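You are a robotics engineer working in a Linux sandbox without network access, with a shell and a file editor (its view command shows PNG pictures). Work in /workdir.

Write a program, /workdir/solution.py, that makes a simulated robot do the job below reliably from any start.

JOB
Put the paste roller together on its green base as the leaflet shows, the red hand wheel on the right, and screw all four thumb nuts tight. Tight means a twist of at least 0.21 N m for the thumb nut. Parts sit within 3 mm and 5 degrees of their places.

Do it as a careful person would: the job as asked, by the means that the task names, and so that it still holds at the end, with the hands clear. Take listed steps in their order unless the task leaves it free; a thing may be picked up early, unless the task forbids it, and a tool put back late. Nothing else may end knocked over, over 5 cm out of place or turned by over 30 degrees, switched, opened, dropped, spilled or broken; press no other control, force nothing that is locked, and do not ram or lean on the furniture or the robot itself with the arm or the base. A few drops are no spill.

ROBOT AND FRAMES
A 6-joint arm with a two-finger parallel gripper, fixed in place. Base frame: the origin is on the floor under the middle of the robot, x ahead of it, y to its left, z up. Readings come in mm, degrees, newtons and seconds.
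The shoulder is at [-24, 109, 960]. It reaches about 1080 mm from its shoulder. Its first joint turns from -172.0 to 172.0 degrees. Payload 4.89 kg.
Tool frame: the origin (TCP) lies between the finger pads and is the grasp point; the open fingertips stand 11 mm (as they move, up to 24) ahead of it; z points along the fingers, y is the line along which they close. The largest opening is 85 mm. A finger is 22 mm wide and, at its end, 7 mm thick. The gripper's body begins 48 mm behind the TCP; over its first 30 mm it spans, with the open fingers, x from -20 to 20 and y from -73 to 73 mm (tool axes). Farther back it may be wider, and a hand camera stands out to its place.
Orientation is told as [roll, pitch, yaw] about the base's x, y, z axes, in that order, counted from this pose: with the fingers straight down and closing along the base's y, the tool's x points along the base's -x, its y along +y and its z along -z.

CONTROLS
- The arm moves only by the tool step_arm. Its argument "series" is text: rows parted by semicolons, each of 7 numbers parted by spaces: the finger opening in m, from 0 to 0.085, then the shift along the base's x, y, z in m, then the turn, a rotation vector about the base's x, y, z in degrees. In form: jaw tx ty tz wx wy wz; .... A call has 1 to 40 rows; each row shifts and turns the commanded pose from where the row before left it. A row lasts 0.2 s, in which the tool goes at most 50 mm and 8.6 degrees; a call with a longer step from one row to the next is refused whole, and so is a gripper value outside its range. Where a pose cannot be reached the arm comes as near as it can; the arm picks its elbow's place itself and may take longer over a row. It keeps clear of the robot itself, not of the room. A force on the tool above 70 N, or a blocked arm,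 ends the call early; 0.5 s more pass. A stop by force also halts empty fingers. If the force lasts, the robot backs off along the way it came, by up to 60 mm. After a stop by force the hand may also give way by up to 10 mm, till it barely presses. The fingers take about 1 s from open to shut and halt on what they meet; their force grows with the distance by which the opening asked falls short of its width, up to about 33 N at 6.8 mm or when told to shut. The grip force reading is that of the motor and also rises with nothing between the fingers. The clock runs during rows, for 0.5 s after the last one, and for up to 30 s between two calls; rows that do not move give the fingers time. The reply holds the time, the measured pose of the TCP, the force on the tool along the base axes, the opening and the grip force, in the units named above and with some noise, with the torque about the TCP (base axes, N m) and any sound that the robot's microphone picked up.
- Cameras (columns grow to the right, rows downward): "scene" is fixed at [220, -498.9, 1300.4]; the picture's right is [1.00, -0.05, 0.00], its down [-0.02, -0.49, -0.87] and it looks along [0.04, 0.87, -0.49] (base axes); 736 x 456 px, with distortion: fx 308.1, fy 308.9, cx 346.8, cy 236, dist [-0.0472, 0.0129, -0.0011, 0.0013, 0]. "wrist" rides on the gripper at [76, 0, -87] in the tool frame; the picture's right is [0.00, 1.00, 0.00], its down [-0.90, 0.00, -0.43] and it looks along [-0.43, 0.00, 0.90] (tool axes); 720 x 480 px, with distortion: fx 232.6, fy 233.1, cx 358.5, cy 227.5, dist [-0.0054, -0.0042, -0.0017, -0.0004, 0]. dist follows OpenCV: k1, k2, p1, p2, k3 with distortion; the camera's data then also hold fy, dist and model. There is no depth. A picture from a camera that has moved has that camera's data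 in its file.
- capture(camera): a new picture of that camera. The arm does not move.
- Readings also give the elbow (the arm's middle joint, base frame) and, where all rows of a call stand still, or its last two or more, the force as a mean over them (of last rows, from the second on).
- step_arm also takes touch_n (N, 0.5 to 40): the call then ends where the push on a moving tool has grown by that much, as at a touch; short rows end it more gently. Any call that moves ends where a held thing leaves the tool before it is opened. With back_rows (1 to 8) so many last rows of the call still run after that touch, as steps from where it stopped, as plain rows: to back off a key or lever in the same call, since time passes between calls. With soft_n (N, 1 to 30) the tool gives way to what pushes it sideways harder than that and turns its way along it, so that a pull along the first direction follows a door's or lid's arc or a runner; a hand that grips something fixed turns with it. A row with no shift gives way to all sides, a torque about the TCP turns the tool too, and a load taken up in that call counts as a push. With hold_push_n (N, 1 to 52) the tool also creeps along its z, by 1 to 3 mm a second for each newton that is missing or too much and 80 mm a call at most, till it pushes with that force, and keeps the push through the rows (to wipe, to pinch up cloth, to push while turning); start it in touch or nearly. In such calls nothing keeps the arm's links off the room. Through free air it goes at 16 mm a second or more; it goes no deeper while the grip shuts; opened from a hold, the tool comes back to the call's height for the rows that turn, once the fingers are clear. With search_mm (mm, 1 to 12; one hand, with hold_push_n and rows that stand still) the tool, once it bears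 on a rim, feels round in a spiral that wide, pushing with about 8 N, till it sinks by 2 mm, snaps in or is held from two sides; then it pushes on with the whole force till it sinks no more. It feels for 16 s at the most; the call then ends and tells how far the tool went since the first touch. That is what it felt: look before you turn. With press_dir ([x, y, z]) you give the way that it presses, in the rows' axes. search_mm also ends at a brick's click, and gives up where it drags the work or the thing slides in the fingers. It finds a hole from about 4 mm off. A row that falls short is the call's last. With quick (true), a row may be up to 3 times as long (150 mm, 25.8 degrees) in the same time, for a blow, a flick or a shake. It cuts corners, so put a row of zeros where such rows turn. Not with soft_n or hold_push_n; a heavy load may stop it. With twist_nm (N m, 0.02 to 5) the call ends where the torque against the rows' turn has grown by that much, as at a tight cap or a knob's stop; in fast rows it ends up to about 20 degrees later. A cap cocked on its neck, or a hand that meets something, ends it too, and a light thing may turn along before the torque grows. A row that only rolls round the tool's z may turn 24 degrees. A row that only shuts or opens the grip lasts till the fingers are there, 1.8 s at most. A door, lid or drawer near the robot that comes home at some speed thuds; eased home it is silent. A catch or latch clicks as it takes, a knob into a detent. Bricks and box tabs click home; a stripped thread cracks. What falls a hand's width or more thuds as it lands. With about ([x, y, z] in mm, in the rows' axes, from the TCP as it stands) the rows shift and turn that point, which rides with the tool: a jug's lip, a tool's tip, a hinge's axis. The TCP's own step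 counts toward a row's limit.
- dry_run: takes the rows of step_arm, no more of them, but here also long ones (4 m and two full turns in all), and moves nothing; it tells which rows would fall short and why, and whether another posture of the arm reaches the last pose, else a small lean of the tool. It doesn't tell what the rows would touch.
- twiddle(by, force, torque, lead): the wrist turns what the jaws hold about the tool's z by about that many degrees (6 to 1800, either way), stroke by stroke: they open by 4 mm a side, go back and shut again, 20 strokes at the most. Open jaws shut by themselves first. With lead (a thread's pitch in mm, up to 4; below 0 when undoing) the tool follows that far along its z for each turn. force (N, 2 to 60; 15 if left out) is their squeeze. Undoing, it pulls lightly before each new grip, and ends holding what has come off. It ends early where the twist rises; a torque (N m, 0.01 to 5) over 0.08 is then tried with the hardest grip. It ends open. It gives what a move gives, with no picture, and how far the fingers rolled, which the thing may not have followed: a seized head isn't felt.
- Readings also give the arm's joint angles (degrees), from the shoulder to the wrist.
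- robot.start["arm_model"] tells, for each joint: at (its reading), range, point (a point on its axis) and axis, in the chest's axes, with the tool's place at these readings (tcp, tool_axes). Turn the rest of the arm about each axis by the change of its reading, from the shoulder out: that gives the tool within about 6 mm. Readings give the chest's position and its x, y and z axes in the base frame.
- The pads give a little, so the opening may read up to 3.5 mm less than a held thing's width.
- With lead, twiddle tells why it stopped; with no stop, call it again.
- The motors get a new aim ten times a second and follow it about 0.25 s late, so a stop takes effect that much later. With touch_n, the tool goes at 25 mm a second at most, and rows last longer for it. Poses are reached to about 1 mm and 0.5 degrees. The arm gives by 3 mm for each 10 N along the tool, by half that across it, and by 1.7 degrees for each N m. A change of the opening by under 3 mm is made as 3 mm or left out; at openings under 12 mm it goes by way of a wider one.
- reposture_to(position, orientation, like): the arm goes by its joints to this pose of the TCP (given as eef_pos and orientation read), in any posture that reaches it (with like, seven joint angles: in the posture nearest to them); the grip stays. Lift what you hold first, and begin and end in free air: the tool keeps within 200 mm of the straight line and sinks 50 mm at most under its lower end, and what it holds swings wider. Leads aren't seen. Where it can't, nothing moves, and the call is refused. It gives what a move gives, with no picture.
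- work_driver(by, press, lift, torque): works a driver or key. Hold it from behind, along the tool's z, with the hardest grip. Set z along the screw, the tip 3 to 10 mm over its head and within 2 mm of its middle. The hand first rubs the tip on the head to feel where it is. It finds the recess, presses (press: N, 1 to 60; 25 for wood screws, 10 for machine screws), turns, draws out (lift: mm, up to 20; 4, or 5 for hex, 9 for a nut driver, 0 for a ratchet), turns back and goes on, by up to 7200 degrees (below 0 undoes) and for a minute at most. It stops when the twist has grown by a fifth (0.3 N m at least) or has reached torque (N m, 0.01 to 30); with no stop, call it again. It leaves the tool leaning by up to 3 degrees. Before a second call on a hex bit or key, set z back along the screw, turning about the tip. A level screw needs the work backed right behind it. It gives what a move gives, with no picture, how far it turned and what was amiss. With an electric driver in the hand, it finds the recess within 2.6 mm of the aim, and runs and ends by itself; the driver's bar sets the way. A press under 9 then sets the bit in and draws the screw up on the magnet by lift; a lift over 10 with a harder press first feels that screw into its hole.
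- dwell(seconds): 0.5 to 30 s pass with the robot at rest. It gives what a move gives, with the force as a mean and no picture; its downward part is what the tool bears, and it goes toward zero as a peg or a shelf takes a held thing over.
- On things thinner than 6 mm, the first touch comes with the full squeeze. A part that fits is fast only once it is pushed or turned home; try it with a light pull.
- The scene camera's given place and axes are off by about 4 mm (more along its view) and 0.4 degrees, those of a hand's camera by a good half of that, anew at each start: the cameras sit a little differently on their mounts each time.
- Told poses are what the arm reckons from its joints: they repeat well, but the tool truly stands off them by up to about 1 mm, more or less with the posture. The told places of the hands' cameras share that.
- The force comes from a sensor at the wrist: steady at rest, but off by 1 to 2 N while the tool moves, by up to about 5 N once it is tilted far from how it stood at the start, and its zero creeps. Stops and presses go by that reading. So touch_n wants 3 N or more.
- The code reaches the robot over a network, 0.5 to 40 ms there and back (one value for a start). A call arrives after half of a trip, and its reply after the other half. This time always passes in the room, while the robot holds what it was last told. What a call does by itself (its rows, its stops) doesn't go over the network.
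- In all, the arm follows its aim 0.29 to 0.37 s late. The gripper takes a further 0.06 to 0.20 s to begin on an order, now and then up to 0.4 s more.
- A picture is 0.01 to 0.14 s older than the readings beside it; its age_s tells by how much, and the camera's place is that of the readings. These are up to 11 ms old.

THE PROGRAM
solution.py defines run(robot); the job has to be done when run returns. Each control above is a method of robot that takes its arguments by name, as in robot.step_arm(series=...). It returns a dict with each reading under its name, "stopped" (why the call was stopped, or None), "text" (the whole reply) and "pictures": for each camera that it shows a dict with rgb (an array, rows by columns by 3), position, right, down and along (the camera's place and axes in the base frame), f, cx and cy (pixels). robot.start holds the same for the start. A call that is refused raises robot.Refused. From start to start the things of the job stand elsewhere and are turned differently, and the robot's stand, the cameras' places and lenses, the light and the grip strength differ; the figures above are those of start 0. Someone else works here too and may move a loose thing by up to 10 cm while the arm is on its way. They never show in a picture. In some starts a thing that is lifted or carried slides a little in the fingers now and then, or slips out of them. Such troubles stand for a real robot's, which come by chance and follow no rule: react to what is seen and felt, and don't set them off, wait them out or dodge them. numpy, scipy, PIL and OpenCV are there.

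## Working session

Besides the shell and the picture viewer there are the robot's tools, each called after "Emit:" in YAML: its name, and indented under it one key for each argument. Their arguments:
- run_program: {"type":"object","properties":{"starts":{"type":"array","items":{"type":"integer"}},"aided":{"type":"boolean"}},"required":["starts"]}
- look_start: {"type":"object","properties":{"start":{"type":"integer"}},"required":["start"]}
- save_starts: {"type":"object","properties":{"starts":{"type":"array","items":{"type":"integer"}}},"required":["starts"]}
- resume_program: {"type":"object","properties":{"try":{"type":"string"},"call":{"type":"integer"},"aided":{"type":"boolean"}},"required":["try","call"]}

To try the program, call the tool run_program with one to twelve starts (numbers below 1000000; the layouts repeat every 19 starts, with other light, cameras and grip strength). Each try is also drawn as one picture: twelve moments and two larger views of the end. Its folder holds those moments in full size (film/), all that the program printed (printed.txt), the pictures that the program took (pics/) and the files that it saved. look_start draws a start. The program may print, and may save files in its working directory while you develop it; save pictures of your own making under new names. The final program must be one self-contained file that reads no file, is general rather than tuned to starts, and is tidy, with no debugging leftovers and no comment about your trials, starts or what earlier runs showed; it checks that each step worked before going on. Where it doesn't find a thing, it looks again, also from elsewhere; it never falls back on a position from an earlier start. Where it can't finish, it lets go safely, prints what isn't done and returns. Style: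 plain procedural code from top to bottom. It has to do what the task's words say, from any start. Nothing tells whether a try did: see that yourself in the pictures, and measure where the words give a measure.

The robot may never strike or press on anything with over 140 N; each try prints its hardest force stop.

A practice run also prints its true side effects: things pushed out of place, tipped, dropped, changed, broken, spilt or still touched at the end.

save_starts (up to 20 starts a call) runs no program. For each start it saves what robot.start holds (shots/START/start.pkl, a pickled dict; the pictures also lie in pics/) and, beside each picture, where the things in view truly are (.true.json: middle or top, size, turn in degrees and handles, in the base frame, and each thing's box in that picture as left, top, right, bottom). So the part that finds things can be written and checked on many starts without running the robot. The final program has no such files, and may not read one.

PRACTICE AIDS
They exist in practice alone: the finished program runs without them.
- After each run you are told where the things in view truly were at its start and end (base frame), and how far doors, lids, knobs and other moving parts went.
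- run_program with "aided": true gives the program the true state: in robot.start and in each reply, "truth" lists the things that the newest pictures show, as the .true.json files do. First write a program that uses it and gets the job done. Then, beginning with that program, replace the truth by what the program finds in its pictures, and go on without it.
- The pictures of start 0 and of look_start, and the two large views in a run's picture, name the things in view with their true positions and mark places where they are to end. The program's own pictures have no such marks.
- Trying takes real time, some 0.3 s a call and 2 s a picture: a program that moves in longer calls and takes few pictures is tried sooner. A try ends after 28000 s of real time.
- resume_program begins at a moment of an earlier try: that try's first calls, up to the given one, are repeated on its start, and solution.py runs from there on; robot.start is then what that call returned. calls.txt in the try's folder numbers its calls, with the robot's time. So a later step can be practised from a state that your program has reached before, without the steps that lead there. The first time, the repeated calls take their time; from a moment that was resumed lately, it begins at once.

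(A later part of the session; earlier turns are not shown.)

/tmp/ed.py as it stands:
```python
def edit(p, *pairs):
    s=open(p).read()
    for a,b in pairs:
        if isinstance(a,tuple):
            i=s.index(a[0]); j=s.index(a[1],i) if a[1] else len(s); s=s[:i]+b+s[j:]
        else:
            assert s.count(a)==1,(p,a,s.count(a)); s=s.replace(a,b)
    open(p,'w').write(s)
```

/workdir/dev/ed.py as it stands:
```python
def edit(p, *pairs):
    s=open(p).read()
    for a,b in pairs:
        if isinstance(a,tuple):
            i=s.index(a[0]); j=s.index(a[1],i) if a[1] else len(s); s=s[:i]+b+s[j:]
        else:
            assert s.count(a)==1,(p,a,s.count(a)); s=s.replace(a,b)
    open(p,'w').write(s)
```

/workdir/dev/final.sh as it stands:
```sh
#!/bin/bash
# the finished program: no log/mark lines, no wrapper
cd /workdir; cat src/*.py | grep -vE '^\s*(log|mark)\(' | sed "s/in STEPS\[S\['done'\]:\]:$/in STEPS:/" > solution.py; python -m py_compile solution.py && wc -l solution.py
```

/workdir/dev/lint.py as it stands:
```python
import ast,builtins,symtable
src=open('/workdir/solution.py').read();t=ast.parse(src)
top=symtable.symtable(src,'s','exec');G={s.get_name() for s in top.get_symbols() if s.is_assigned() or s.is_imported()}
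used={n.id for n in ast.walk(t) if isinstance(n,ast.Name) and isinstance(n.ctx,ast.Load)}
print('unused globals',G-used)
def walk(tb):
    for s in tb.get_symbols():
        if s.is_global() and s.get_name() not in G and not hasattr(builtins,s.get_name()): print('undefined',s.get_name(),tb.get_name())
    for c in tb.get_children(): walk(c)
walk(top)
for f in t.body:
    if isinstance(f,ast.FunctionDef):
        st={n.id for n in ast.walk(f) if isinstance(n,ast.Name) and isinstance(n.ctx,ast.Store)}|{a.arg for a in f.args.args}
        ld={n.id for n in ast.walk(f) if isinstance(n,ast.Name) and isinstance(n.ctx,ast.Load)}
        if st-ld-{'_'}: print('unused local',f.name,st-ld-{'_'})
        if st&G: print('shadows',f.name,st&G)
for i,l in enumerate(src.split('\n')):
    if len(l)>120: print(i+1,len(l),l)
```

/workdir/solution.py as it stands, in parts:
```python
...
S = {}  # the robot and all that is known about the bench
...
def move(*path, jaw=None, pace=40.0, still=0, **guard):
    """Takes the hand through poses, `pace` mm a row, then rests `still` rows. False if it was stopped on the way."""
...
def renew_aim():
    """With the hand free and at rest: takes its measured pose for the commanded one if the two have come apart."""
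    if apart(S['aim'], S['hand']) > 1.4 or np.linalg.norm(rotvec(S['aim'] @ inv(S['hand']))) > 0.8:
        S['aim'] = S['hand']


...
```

```bash
cd /workdir && sed -n 740,1080p solution.py
```

```text
    for y in (100, -150, 350):
        view = look_from(pose(700, y, 1150))
        balance_white(view)
        fits, slack = [], (20, 20, 20, 0.01, 0.01, 9)
        for height in range(680, 820, 20):
            S['table'] = height
            for contrast, T in guesses([view], 'base', pose(), np.array([800, y]), 350, 2):
                T, share, _ = fit([{'kind': 'base', 'pose': T}], [view], slack, (), (6, 4, 2.5, 1.5))
                fits.append((contrast * share, T))
        score, T = max(fits, key=lambda entry: entry[0], default=(0, None))
        if score > 0.25:
            S['base'] = {'kind': 'base', 'pose': T, 'placed': True}
            S['things'], S['table'] = [S['base']], T[2, 3]
            front = T @ pose(yaw=90)
            views = [view] + [look_from(front @ pose(*place)) for place in (
                (-15, 30, 190, 90), (20, 0, 200, 0, 15), (-15, 0, 190, 0, -20), (-15, -30, 190, -90))]
            calibrate(views, S['things'])
            return views
    return None


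def bench_views(shift):
    """Views that cover the bench round the base, from places that lie `shift` mm off the usual ones."""
    middle = pose(*S['base']['pose'][:3, 3] + [-shift, shift, 240 - shift / 2])
    spots = (10, -200), (0, -380), (-170, -300), (-190, 0), (-170, 260), (0, 260)
    return [look_from(middle @ pose(*spot)) for spot in spots]


def survey():
    """Finds the base, the parts and what stands near them. False if there is no base."""
    views = find_base()
    if not views:
        return False
    middle = S['base']['pose'][:3, 3]
    for shift in (0, 60):
        views += bench_views(shift)
        for kind in ('cheek', 'roller', 'drum', 'scraper', 'feed plate', 'trough', 'bridge', 'block', 'nut'):
            count = sum(step[0] == kind for step in STEPS) - len(of_kind(kind))
            S['things'] += detect(views, kind, upright(kind), middle, 450, S['things'], count)
            if kind == 'bridge':
                calibrate(views, of_kind('base', 'cheek', 'feed plate', 'bridge'))
        if len(S['things']) > len(STEPS):
            break
    outline = cv2.convexHull(cells(np.array([thing['pose'][:3, 3] for thing in S['things']])))
    S['things'] += detect(views, 'carton', [pose()], middle, 560, S['things'], 2)
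    S['things'] += detect(views, 'leaflet', [pose()], middle + [100, 0, 0], 200, S['things'])
    S['bench'] = np.array([[5 * cv2.pointPolygonTest(outline, (x, y), True) for x in range(320)] for y in range(320)])
    S['bench'][skyline(of_kind('leaflet')) > S['table'] + 80] = -2 * STRAY
    for roller, drum in zip(of_kind('roller'), of_kind('drum')):
        side = np.sign(apply(inv(roller['pose']), drum['pose'][:3, 3])[1])
        S['things'].append({'kind': 'rack', 'pose': roller['pose'] @ pose(yaw=90 - 90 * side)})
    return True


def upright(kind):
    """The poses in which a part waits the right way up, on the table or on the rack."""
    return [pose(z=z) for z in {'roller': [32], 'drum': [32], 'scraper': [10, 0]}.get(kind, [0])]


def resting(kind, turn):
    """The pose of a part that rests, turned this way, with its middle over the origin of the table top."""
    return pose(*-apply(turn, middle_of(kind))[:2], -apply(turn, SHAPES[kind]['corners'])[:, 2].min()) @ turn


def righted(kind, T):
    """Of the poses in which a part looks as it does at T, the one nearest to upright."""
    centre = pose(*middle_of(kind))
    rolls = [-angles(T)[2]] if kind in ('drum', 'roller') else [0, 180 * (kind in EITHER_WAY_UP)]
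    alike = [T @ centre @ pose(yaw=yaw, roll=roll) @ inv(centre)
             for roll in rolls for yaw in range(0, 360, LOOKS[kind][2])]
    return max(alike, key=lambda T: T[2, 2] + 0.01 * T[2, 1])


def locate(views, kind, around, half, likely):
    """The best (credit, pose) for a part within `half` mm of a place: on the table, on other things or as is likely."""
    rests = upright(kind) + [resting(kind, pose(pitch=pitch, roll=roll)) for pitch, roll in FALLEN[kind]]
    heights = cv2.dilate(skyline(besides(*of_kind('leaflet'))), np.ones((9, 9))) - S['table']
    plain = [T for rest in rests for _, T in guesses(views, kind, rest, around, half, 8)] + likely[:2]
    perched = [T for rest, dz in itertools.product(rests, (12, 28, 50, 72, 98, 110))
               for _, T in guesses(views, kind, raised(rest, dz), around, min(half, 260), 4)
               if on_map(heights, T[:3, 3]) > dz - 10]
    best = max((credit(views, kind, T, ON_TABLE) for T in plain), key=lambda entry: entry[0])
    free = hunt(views, kind, [best[1]] + plain + perched + likely)
    return free if free[0] > 1.12 * best[0] else best


def follow_moved(views, place):
    """Finds the base and the loose parts near a place anew if the views no longer show them where they were."""
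    groups = [assembly()] + [[thing] for thing in of_kind(*GRIPS) if not thing.get('placed')]
    for group in [group for group in groups if apart(group[0]['pose'], place) < 240]:
        kind, T, others = group[0]['kind'], group[0]['pose'], besides(*group)
        _, share, edges = fit(group, views, ON_TABLE, others)
        found = share < 0.4 and edges > 60 and detect(views, kind, upright(kind), T[:3, 3], 110, others)
        if found and found[0]['score'] > 0.45:
            for thing in group:
                thing['pose'] = found[0]['pose'] @ inv(T) @ thing['pose']


def views_round(place, spots):
    """Views from spots round a place, from above the height at which the lost part was last known."""
    height = max(S['table'] + 190, skyline(S['lost']).max() + 45)
    above = pose(min(place[0, 3], S['base']['pose'][0, 3] + 10), place[1, 3], height)
    return [look_from(above @ pose(*spot)) for spot in spots]


def find_again(kind, seat, entry):
    """Looks for a part: above its last pose, all round that, then over the whole bench. None if it isn't found.

    A find counts once two fresh views bear it out.
    """
    last = S['lost'][-1]['pose'] if S['lost'] else seat
    likely = [last] + [raised(seat, dz) for dz in range(0, entry + 1, 10)]
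    place, views = last @ pose(*middle_of(kind)), []
    for half, spots in ((160, ((0, -55, 0, 30), (0, 55, 0, -30), (-45, 0, 0, 0))),
                        (260, ((-40, -150, 0, 0), (-120, 0, 0, 0), (-40, 150, 0, 0))), (600, None)):
        views += views_round(place, spots) if spots else bench_views(30)
        follow_moved(views, place)
        score, T = locate(views, kind, place[:3, 3], half, likely)
        if score > 0.3:
            views += views_round(T @ pose(*middle_of(kind)), ((-10, -35, 0, -20), (-10, 35, 0, 20)))
            T = best_flip(views, kind, T)
            score = credit(views[-2:], kind, T, (0.3,) * 6)[0]
            if score > 0.4:
                S['things'], S['lost'] = S['things'] + [{'kind': kind, 'pose': righted(kind, T)}], S['lost'][:-1]
                return S['things'][-1]
    return None


# ---------------------------------------------------------------- choosing a grasp

def room(points, things):
    """How far, up to 10 mm, points stay clear of the things and of the space under them."""
    least = 10.0
    for thing in things:
        corners = apply(thing['pose'], SHAPES[thing['kind']]['corners'])
        near = (points < corners.max(0) + 10).all(1) & (points[:, :2] > corners.min(0)[:2] - 10).all(1)
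        local = apply(inv(thing['pose']), points[near])
        for solid in SHAPES[thing['kind']]['solids'] * bool(len(local)):
            upper = solid['normals'] @ thing['pose'][2, :3] > -0.25
            least = (local @ solid['normals'][upper].T - solid['limits'][upper]).max(1).min(initial=least)
    return least


def strain(H, points, things, lean_cost=1):
    """The cost of having the hand at H: for leaning to reach it, for a twisted wrist and for tight room."""
    reached = leaned(H)
    lean, yaw = np.linalg.norm(rotvec(reached @ inv(H))), abs(unfold(H)[6])
    if yaw > 135 or H[2, 2] < 0.45:
        return np.inf
    points = apply(reached, points)
    gap = min(room(points, things), 8 * (points[:, 2].min() - S['table']))
    return lean_cost * lean + (yaw / 90) ** 2 + max(0, 7 - gap) / 4 + 2 * max(0, 3 - gap) ** 2


def opening(thing, G, width, hands):
    """The cost of taking a part with the hand at G in its frame, and the better of the openings in `hands` for it."""
    return min((strain(thing['pose'] @ G, points, besides(thing, S['held'])) + (width + 12 - jaw) / 2, jaw)
               for jaw, points in hands.items())


def hands_for(width):
    return {jaw: hand_points(jaw) for jaw in (width + 12, width + 5)}


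def grasps(kind):
    """All ways to take a part across its width, as (cost, the hand's pose in the part's frame), cheapest first."""
    width, heights, span = GRIPS[kind]
    top = SHAPES[kind]['corners'][:, 2].max() if heights[0] > 0 else 0
    ways = []
    for yaw, height, shift, pitch in itertools.product(
            range(0, 360, min(LOOKS[kind][2], 180)), heights, np.unique(np.linspace(-span, span, 2 * (span // 10) + 1)),
            range(-30, 31, 5)):
        tip = height + 11 * abs(np.sin(np.radians(pitch))) * (heights[0] > 0)
        along = shift - (top - tip) / 2 * np.tan(np.radians(pitch))
        G = pose(yaw=yaw + 90 * (kind == 'block')) @ pose(along, 0, tip, 0, pitch) @ pose(z=tip_depth(width))
        ways.append((abs(pitch) / 10 + abs(shift) / 15 + (height - heights[0]) / 8, G))
    return sorted(ways, key=lambda way: way[0])


def sweep(H, stud):
    """The hand poses, 6 degrees apart and clockwise about a stud, that join on to H and that the arm reaches."""
    def onward(step):
        poses = (turned(H, [0, 0, step * k], stud) for k in range(1, 40))
        return list(itertools.takewhile(lambda P: spare_reach(P) >= 0 and abs(unfold(P)[6]) < 115, poses))
    return onward(6)[::-1] + [H] + onward(-6)


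def choose_grasp(thing, seat, entry):
    """The best plan for taking a part and seating it: its cost, the grasp, width and opening, and the part's goal."""
    kind, best = thing['kind'], {'cost': np.inf}
    width = GRIPS[kind][0]
    hands, leaving = hands_for(width), hand_points(width + 7)
    for cost, G in grasps(kind) * bool(thing['pose'][2, 2] > 0.7):
        if cost >= best['cost']:
            break
        goal = min((seat @ pose(yaw=turn) for turn in range(0, 360, LOOKS[kind][2])),
                   key=lambda goal: abs(unfold(goal @ G)[6]) - min(0, spare_reach(raised(goal @ G, entry))))
        taking, jaw = opening(thing, G, width, hands)
        cost += taking + failures(thing['pose'] @ G)
        if cost < best['cost']:
            cost += strain(raised(goal @ G, LET_GO.get(kind, 0)), leaving, besides(thing), 0)
            cost += max(0, -spare_reach(raised(goal @ G, entry + 8)))
            cost += max(0, 19 - len(sweep(goal @ G, seat[:3, 3]))) if kind == 'nut' else 0
        if cost < best['cost']:
            best = {'cost': cost, 'thing': thing, 'grasp': G, 'width': width, 'jaw': jaw, 'goal': goal}
    return best


def failures(H):
    """A cost for gripping at H again when that has gone wrong before."""
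    return 3 * sum(apart(H, other) + np.linalg.norm(rotvec(H @ inv(other))) < 9 for other in S['bad grips'])


def turns_left(kind, up):
    """How many quarter turns between the fingers bring a part upright that lies with its own axis `up` upward."""
    if abs(up[2]) > 0.7:
        return 0 if up[2] > 0 or kind in EITHER_WAY_UP else 2
    return 1 if abs(up[0]) > 0.7 or np.ptp(SHAPES[kind]['corners'][:, 0]) < 83 else 2


def turning_grasps(kind, T):
    """Ways to take a part that lies at T and to lay it down nearer to upright or, at a cost, as it lay.

    It gets a quarter turn about the closing line or, if it stands on edge, is tipped so far that it settles flat.
    Each way is (cost, the hand's pose in the part's frame, the width, the pose in which the part is let go).
    """
    axes, size = np.vstack([np.eye(3), -np.eye(3)]), np.ptp(SHAPES[kind]['corners'], axis=0)
    size[1:] = GRIPS[kind][0] if kind == 'drum' else size[1:]
    up, ways = axes[(axes @ T[2, :3]).argmax()], []
    for across, (quarter, tip) in itertools.product(axes[(axes @ up == 0) & (abs(axes) @ size < 83)],
                                                    ((0, 45), (0, -45), (90, 0), (-90, 0), (0, 0))):
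        F = pose(*middle_of(kind))
        F[:3, :3] = np.c_[np.cross(across, up), across, up]
        length, width, height = size @ abs(F[:3, :3])
        after = inv(F @ pose(pitch=quarter, roll=tip))
        left = turns_left(kind, after[2, :3])
        if ((quarter or tip) and left >= turns_left(kind, up)) or (tip and not 1.5 * width < height < 60):
            continue
        for skew, shift in itertools.product((0, -15, 15), {0, *np.multiply(SIDES, length // 100 * 15)}):
            pitch = quarter / 2 + skew
            sin, cos, sin_after = np.sin(np.radians([pitch, 90 - pitch, pitch - quarter]))
            out = max(min(length / 2 / (abs(sin) + 1e-6), height / 2 / cos) - 18, -10)
            x, z = out * sin + shift, max(out * cos, 1.2 + 11 * abs(sin) + abs(tip) / 4.5 - height / 2)
            if quarter:
                x = np.sign(quarter) * max(np.sign(quarter) * x, 1.2 + 11 * abs(sin_after) - length / 2)
            ways.append((8 * (quarter == tip) + 4 * left + abs(skew) / 15 + abs(shift) / 10,
                         F @ pose(x, 0, z, 0, pitch) @ pose(z=tip_depth(width)), width, resting(kind, after)))
    return ways


def choose_turn(thing):
    """The best plan for taking a part that cannot be seated as it lies, so as to lay it down in a better way."""
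    plans, hands, T = [], {}, thing['pose']
    as_round = thing['kind'] == 'nut' and abs(T[2, 2]) < 0.5
    spin = pose(yaw=np.degrees(np.arctan2(-T[2, 0], T[2, 1])) * as_round)
    for cost, G, width, rest in turning_grasps(thing['kind'], T @ spin):
        G, rest, hands[width] = spin @ G, rest @ inv(spin), hands.get(width) or hands_for(width)
        taking, jaw = opening(thing, G, width, hands[width])
        cost += taking + failures(T @ G) + 99 * (apply(rest @ G, hands[width][jaw])[:, 2].min() < 0.5)
        plans.append({'cost': cost, 'thing': thing, 'grasp': G, 'width': width, 'jaw': jaw, 'rest': rest})
    return min(plans, key=lambda plan: plan['cost'])


def free_space(things):
    """A map of how far each place is from the things and from the edge of the working area; below zero inside them."""
    taken = ((skyline(things) > S['table'] + 1) | (S['bench'] < -20)).astype(np.uint8)
    return 5 * (cv2.distanceTransform(1 - taken, cv2.DIST_L2, 5) - cv2.distanceTransform(taken, cv2.DIST_L2, 5))


def free_place(rest):
    """The best pose on the table for the held part, lying as in `rest`: with room to let go and to take it again."""
    kind, others, points = S['held']['kind'], besides(S['held']), hand_points(S['width'] + 12)
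    space, places = free_space(others), []
    for _ in range(4):
        column, row = cv2.minMaxLoc(space)[3]
        cv2.circle(space, (column, row), 10, 0, -1)
        for yaw in range(0, 360, 30):
            P = pose(5 * column, 5 * (row - 160), S['table'], yaw) @ rest
            crowding = 10 - room(apply(P, SHAPES[kind]['points']), others)
            cost = strain(P @ inv(S['in hand']), points, others, 5) + crowding ** 2 + apart(P, S['hand']) / 200
            places.append((cost, P))
    best = (np.inf, places[0][1])
    for cost, P in sorted(places, key=lambda place: place[0])[:16]:
        if cost < best[0]:
            again = choose_turn({**S['held'], 'pose': righted(kind, P)})['cost']
            best = min(best, (cost + again, P), key=lambda place: place[0])
    return best[1]


# ---------------------------------------------------------------- taking, seating and setting down a part

def take(plan):
    """Grips a part as planned. False if it is not there, or the fingers do not close on it as they should."""
    thing, G, width = plan['thing'], plan['grasp'], plan['width']
    H, corners, points = thing['pose'] @ G, SHAPES[thing['kind']]['corners'], hand_points(plan['jaw'])
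    top = apply(thing['pose'], corners)[:, 2].max()
    way_in = pose(*30 * unit([0, 0, 1] - H[2, 1] * H[:3, 1]))  # upward, between the faces to be gripped
    hover = max(20, top + 15 - apply(way_in @ H, points)[:, 2].min())
    while hover < 200 and room(apply(leaned(raised(way_in @ H, hover)), points), besides(thing)) < 5:
        hover += 10
    if not travel(raised(way_in @ H, hover), jaw=plan['jaw']):
        return False
    starts = [turned(pose(x, y) @ thing['pose'], [0, 0, yaw])
              for x, y, yaw in [(0, 0, 0), *itertools.product((-3, 3), (-3, 3), (-1.5, 1.5))]]
    T, share, edges = best_fit(thing, starts, [look()], ON_TABLE)
    if share < 0.5 or edges < 20:
        return False
    thing['pose'], H = T, leaned(T @ G)
    move(leaned(raised(way_in @ H, hover - 12)), leaned(way_in @ H), H, pace=5, touch_n=8)
    if apart(S['hand'], H) < 2.5:
        move(jaw=width - 9, still=2)
    if -3.7 < S['width'] - width < 2.5 and S['reply']['finger_force'] > 8:
        view, between = look(), S['hand'] @ pose(z=-15)
        T = turned(T, swing((T @ G)[:3, 1], H[:3, 1]), H[:3, 3])  # leaning pads tip the part
        T = raised(T, apply(thing['pose'], corners)[:, 2].min() - apply(T, corners)[:, 2].min())
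        T = fit([{**thing, 'pose': T}], [view], (1, 0.3, 0.5, 0.2, 0.2, 0.3), besides(thing), frame=between)[0]
        seen, held_share, _ = fit([{**thing, 'pose': T}], [view], IN_HAND, besides(thing), frame=between)
        if held_share > 0.5 * share:
            S['held'], S['held width'] = thing, S['width']
            S['in hand'], S['seen'] = inv(S['hand']) @ T, inv(S['hand']) @ seen
            return True
    S['bad grips'].append(H)
    move(jaw=plan['jaw'], still=2)
    return False


def see_held(view, gain):
    """Follows the part if it has slid in the fingers: if, slid, it fits the view better by `gain`."""
    between, before = S['hand'] @ pose(z=-15), S['hand'] @ S['seen']
    starts = [between @ pose(0, 0, z, 0, pitch) @ inv(between) @ before
              for z in (0, -4, -8, -12) for pitch in (0, -5, 5)]
    same = best_fit(S['held'], [before], [view], (0.1, 0.2, 0.1, 0.1, 0.1, 0.2), between)[1]
    T, share, _ = best_fit(S['held'], starts, [view], IN_HAND, between)
    if share > same + gain:
        S['in hand'], S['seen'] = inv(S['hand']) @ T @ inv(S['seen']) @ S['in hand'], inv(S['hand']) @ T
        S['held']['pose'] = S['hand'] @ S['in hand']


def see_assembly(view):
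    """The level shift and turn that bring the assembly to where the view shows it. None if it isn't there."""
    T, share, _ = fit(assembly(), [view], (1, 1, 1, 0.01, 0.01, 0.2), besides(*assembly()))
```

```bash
cd /workdir && sed -n 1080,1303p solution.py
```

```text
    T, share, _ = fit(assembly(), [view], (1, 1, 1, 0.01, 0.01, 0.2), besides(*assembly()))
    return raised(T, S['base']['pose'][2, 3] - T[2, 3]) @ inv(S['base']['pose']) if share > 0.35 else None


def lower(H, tolerance):
    """Lowers the held part till the hand is at H, feeling for the way in where it catches over `tolerance` above."""
    for _ in range(6):
        before = S['hand'][2, 3]
        move(raised(H, -1.5), pace=3, touch_n=7)
        short, stuck = S['hand'][2, 3] - H[2, 3], S['hand'][2, 3] > before - 1.5
        if not S['held'] or short < (tolerance if stuck else 2.5):
            return bool(S['held'])
        if stuck:
            move(still=2, hold_push_n=8, search_mm=3.5, press_dir=[0, 0, -1])
            S['aim'] = S['hand']
            if not S['held'] or S['hand'][2, 3] > before - 3:
                return False
            H = pose(*S['hand'][:2, 3] - H[:2, 3]) @ H
    return False


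def let_go(spare):
    move(jaw=S['held width'] + spare, still=2)
    S['held'] = None
    renew_aim()


def seat_part(goal, entry):
    """Carries the held part round the assembly to its seat, lowers it and lets go. False if it doesn't get there."""
    thing, base = S['held'], S['base']['pose']
    (x, y, _), side = apply(inv(base), thing['pose'][:3, 3]), apply(inv(base), goal[:3, 3])[0] / 95
    hover = raised(goal @ inv(S['in hand']), entry + 12)
    in_front = pose(*(apply(base, [150 * side, -140, 0]) - goal[:3, 3])[:2]) @ hover
    direct = x * side > 130 or (abs(x) < 130 and y > -140)
    if not travel(*[in_front] * (not direct), hover):
        return False
    for gain in (0.1, 0.02):
        view = look()
        see_held(view, gain)
        shift = see_assembly(view)
        if shift is None:
            break
        H, points = shift @ goal @ inv(S['in hand']), hand_points(S['width'] + 7)
        clear = next((dz for dz in range(entry) if room(apply(raised(H, dz), points), besides(thing)) > 1.2), 0)
        move(raised(H, entry + 4), pace=5, still=2)
        if S['held'] and lower(raised(H, clear + 2 * (clear > 0)), 2.5 if entry < 10 else 7):
            let_go(7)
            thing['pose'] = goal
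            return True
        if S['held']:
            move(raised(S['aim'], H[2, 3] + entry + 12 - S['aim'][2, 3]), pace=5, still=3)
        if not S['held']:
            break
        renew_aim()
    return False


def set_down(rest):
    """Lays the held part on a free place of the table, turned as in `rest`, lets go and draws the fingers back."""
    place = free_place(rest)
    if travel(raised(place @ inv(S['in hand']), 20)):
        see_held(look(), 0.1)
        H = place @ inv(S['in hand'])
        move(leaned(raised(H, 14)), pace=5)
        move(raised(S['aim'], -22), pace=2, touch_n=4)
    if S['held']:
        let_go(12)
        move(S['aim'] @ pose(z=30), pace=5)


def draw_free(thing):
    """Draws a part that the fingers cannot get round towards free room, with the shut fingertips resting on it."""
    others, tips, points = besides(thing), hand_points(0), apply(thing['pose'], SHAPES[thing['kind']]['points'])
    space = np.minimum(free_space(others), 40)
    shift = max(ring(0, 0, 45, 24),
                key=lambda way: sum(on_map(space, points[:, :2] + way * k).mean() for k in (0.3, 0.6, 1)))
    top = pose(*apply(thing['pose'], middle_of(thing['kind']))[:2], points[:, 2].max())
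    hands = [top @ pose(yaw=yaw, pitch=pitch) @ pose(z=tip_depth(0))
             for yaw in range(-105, 106, 15) for pitch in (0, -15, 15)]
    H = min(hands, key=lambda H: strain(H, tips, others) + strain(pose(*shift) @ H, tips, others) - 30 * H[2, 2])
    above = raised(H, max(20, skyline(assembly()).max() - top[2, 3]))
    if travel(above, jaw=0) and move(leaned(raised(H, 8)), pace=5, touch_n=8):
        move(raised(S['aim'], S['table'] - top[2, 3] - 6), pace=2, touch_n=4)
        move(pose(*shift) @ raised(S['aim'], -1.5), pace=4, touch_n=15)
    S['bad grips'] = []


def at_seat(kind, T, seat):
    """Whether a part at T sits within 3 mm and 5 degrees of its seat; a nut may be anywhere on its thread."""
    off = inv(seat) @ righted(kind, T)
    yaw, pitch, roll = angles(off)
    if kind == 'nut':
        return np.hypot(*off[:2, 3]) < 3 and -RUN_DOWN - 3 < off[2, 3] < 4 and off[2, 2] > 0.95
    return np.linalg.norm(off[:3, 3]) < 3 and np.linalg.norm([wrap(yaw, LOOKS[kind][2]), pitch, roll]) < 5


def seen_at_seat(thing, seat):
    """Lifts the hand off a part that it has let go of, and looks whether that sits on its seat."""
    view = look_from(raised(S['aim'], S['table'] + 180 - S['aim'][2, 3]))
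    T, share, _ = best_fit(thing, [thing['pose']], [view], (2,) * 6)
    return share > 0.45 and at_seat(thing['kind'], T, seat)


def plan_for(thing, seat, entry):
    """The plan to seat a part or, where that is out of the question, to lay it down in a better way."""
    plan = choose_grasp(thing, seat, entry)
    turn = choose_turn(thing) if plan['cost'] > 20 else plan
    return plan if plan['cost'] < turn['cost'] + 10 else {**turn, 'cost': turn['cost'] + 10}


def fit_part(kind, on_base, entry):
    """Brings a part of this kind onto a seat, going after it if it is moved or slips. Returns it, or None."""
    S['bad grips'] = []
    for _ in range(15):
        seat = S['base']['pose'] @ on_base
        plans = [plan_for(thing, seat, entry) for thing in of_kind(kind) if not thing.get('placed')]
        if plans:
            plan = min(plans, key=lambda plan: plan['cost'])
            thing = plan['thing']
            if plan['cost'] > 60 or len(S['bad grips']) > 1:
                draw_free(thing)
            elif take(plan) and 'goal' in plan and seat_part(plan['goal'], entry) and seen_at_seat(thing, seat):
                return thing
            if S['held']:
                set_down(plan.get('rest', resting(kind, pose())))
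            S['things'], S['lost'] = besides(thing), S['lost'] + [thing]
        thing = find_again(kind, seat, entry)
        if not thing and not plans:
            break
        if thing and at_seat(kind, thing['pose'], seat):
            return thing
    return None


# ---------------------------------------------------------------- screwing a nut down

def twist(stud):
    """The torque in N m with which a nut resists being tightened."""
    lever = (S['hand'][:3, 3] - stud) / 1000
    return S['reply']['wrist_torque'][2] + np.cross(lever, S['reply']['ft_force'])[2]


def borne_twist(stud):
    """Turns the gripped nut on in small steps. Returns the highest twist that it has borne twice."""
    twists = [0, 0]
    while len(twists) < 15 and sorted(twists)[-2] < TIGHT + 0.15:
        move(turned(S['aim'], [0, 0, -3], stud), still=2)
        twists.append(twist(stud))
    return sorted(twists)[-2]


def screw_down(nut, seat):
    """Turns a nut down its stud, stroke by stroke, till it is tight. False if it doesn't end tight on its bridge."""
    stud, width, turn, tight = seat[:3, 3], GRIPS['nut'][0], 0, False
    nut['pose'] = pose(*stud, angles(nut['pose'])[0])
    hands = [nut['pose'] @ G for _, G in grasps('nut')]
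    arcs = [sweep(H, stud) for H in hands if abs(unfold(H)[6]) < 40 and spare_reach(H) >= 0]
    arc = max(arcs, key=lambda arc: min(len(arc), 19), default=[])
    if len(arc) < 7:
        return False
    arc = arc[(len(arc) - 1) % 6:]  # whole tenths of a turn, so that the pads meet two flats each time
    level = bool(arc[0][2, 2] > 0.9999)
    if not (travel(raised(arc[0], 25), jaw=width + 8) and move(arc[0], pace=5, touch_n=8)):
        return False
    while not tight and turn < 3300:
        stroke = [raised(H, -min(RUN_DOWN, 0.7 + PITCH * (turn + 6 * k) / 360)) for k, H in enumerate(arc)]
        brisk = level and turn < 1600
        move(jaw=width - 9, still=1)
        if not -3.7 < S['width'] - width < 2.5:
            break
        if not move(*stroke[-1 if brisk else 1:], twist_nm=TIGHT + 0.04, quick=brisk):
            nut['twist'] = borne_twist(stud)
            tight = nut['twist'] > TIGHT + 0.07
        turn += 6 * (len(arc) - 1)
        move(jaw=width + 8, still=1)
        if not tight:
            move(*[raised(H, stroke[-1][2, 3] - H[2, 3]) for H in arc[::-1][-1 if level else 1:]], quick=level)
    move(jaw=width + 8, still=1)
    views = [look_from(pose(*stud + [-15, 25 * s, 60], -35 * s)) for s in SIDES]
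    starts = [pose(*stud - [0, 0, dz], yaw) for dz in (RUN_DOWN, RUN_DOWN / 2, 0) for yaw in (0, 12, 24)]
    nut['pose'], share, _ = best_fit(nut, starts, views, (1, 1, 3, 0.01, 0.01, 9))
    return tight and share > 0.35 and nut['pose'][2, 3] < stud[2] - RUN_DOWN + 3


# ---------------------------------------------------------------- the job

def begin(robot):
    S.update({'robot': robot, 'held': None, 'jaw': 85.0, 'table': 740.0, 'bench': np.zeros((320, 320)),
              'things': [], 'lost': [], 'bad grips': [], 'done': 0})
    note(robot.start)
    picture = robot.start['pictures']['wrist']
    told = pose(*picture['position'])
    told[:3, :3] = Rotation.from_matrix(np.c_[picture['right'], picture['down'], picture['along']]).as_matrix()
    S['aim'], S['mount'] = S['hand'], inv(S['hand']) @ told
    S['shoulder'] = np.add(robot.start['chest position'], robot.start['arm_model']['point'][0])


def assemble():
    """Goes through the leaflet's steps for as long as each one works."""
    for kind, on_base, entry in STEPS:
        thing = fit_part(kind, on_base, entry)
        seat = S['base']['pose'] @ on_base
        if not thing or (kind == 'nut' and not (screw_down(thing, seat) or screw_down(thing, seat))):
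            return
        thing['placed'] = True
        S['done'] += 1


def run(robot):
    begin(robot)
    try:
        if survey():
            assemble()
    except robot.Refused as refusal:
        print('The robot refused a move:', refusal)
        S['aim'] = S['hand']
    if S['held']:
        set_down(resting(S['held']['kind'], pose()))
    travel(pose(S['hand'][0, 3] - 100, S['hand'][1, 3], S['table'] + 280), jaw=85)
    if S['done'] < len(STEPS):
        print('Not done:', ', '.join(step[0] for step in STEPS[S['done']:]))
    else:
        twists = ', '.join('%.2f' % nut['twist'] for nut in of_kind('nut'))
        print('The paste roller is together and its nuts are tight, at', twists, 'N m.')
```

```bash
cd /workdir && PYTHONPATH=dev python - <<'E'
from ed import edit
edit('src/g_work.py',("""    move(jaw=S['held width'] + spare, still=2)
    S['held'] = None
    renew_aim()""","""    S['held'] = None
    move(jaw=S['held width'] + spare, still=2)
    renew_aim()"""))
E
dev/final.sh; python dev/lint.py | grep -v shadows; diff solution.py final_v1.py; cp solution.py final_v2.py; grep -n "open(\|import " solution.py
```

```text
1303 solution.py
unused globals {'run'}
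1102d1101
<     S['held'] = None
1103a1103
>     S['held'] = None
6:import itertools
8:import cv2
9:import numpy as np
10:from scipy.ndimage import binary_fill_holes
11:from scipy.optimize import least_squares
12:from scipy.spatial.transform import Rotation
```

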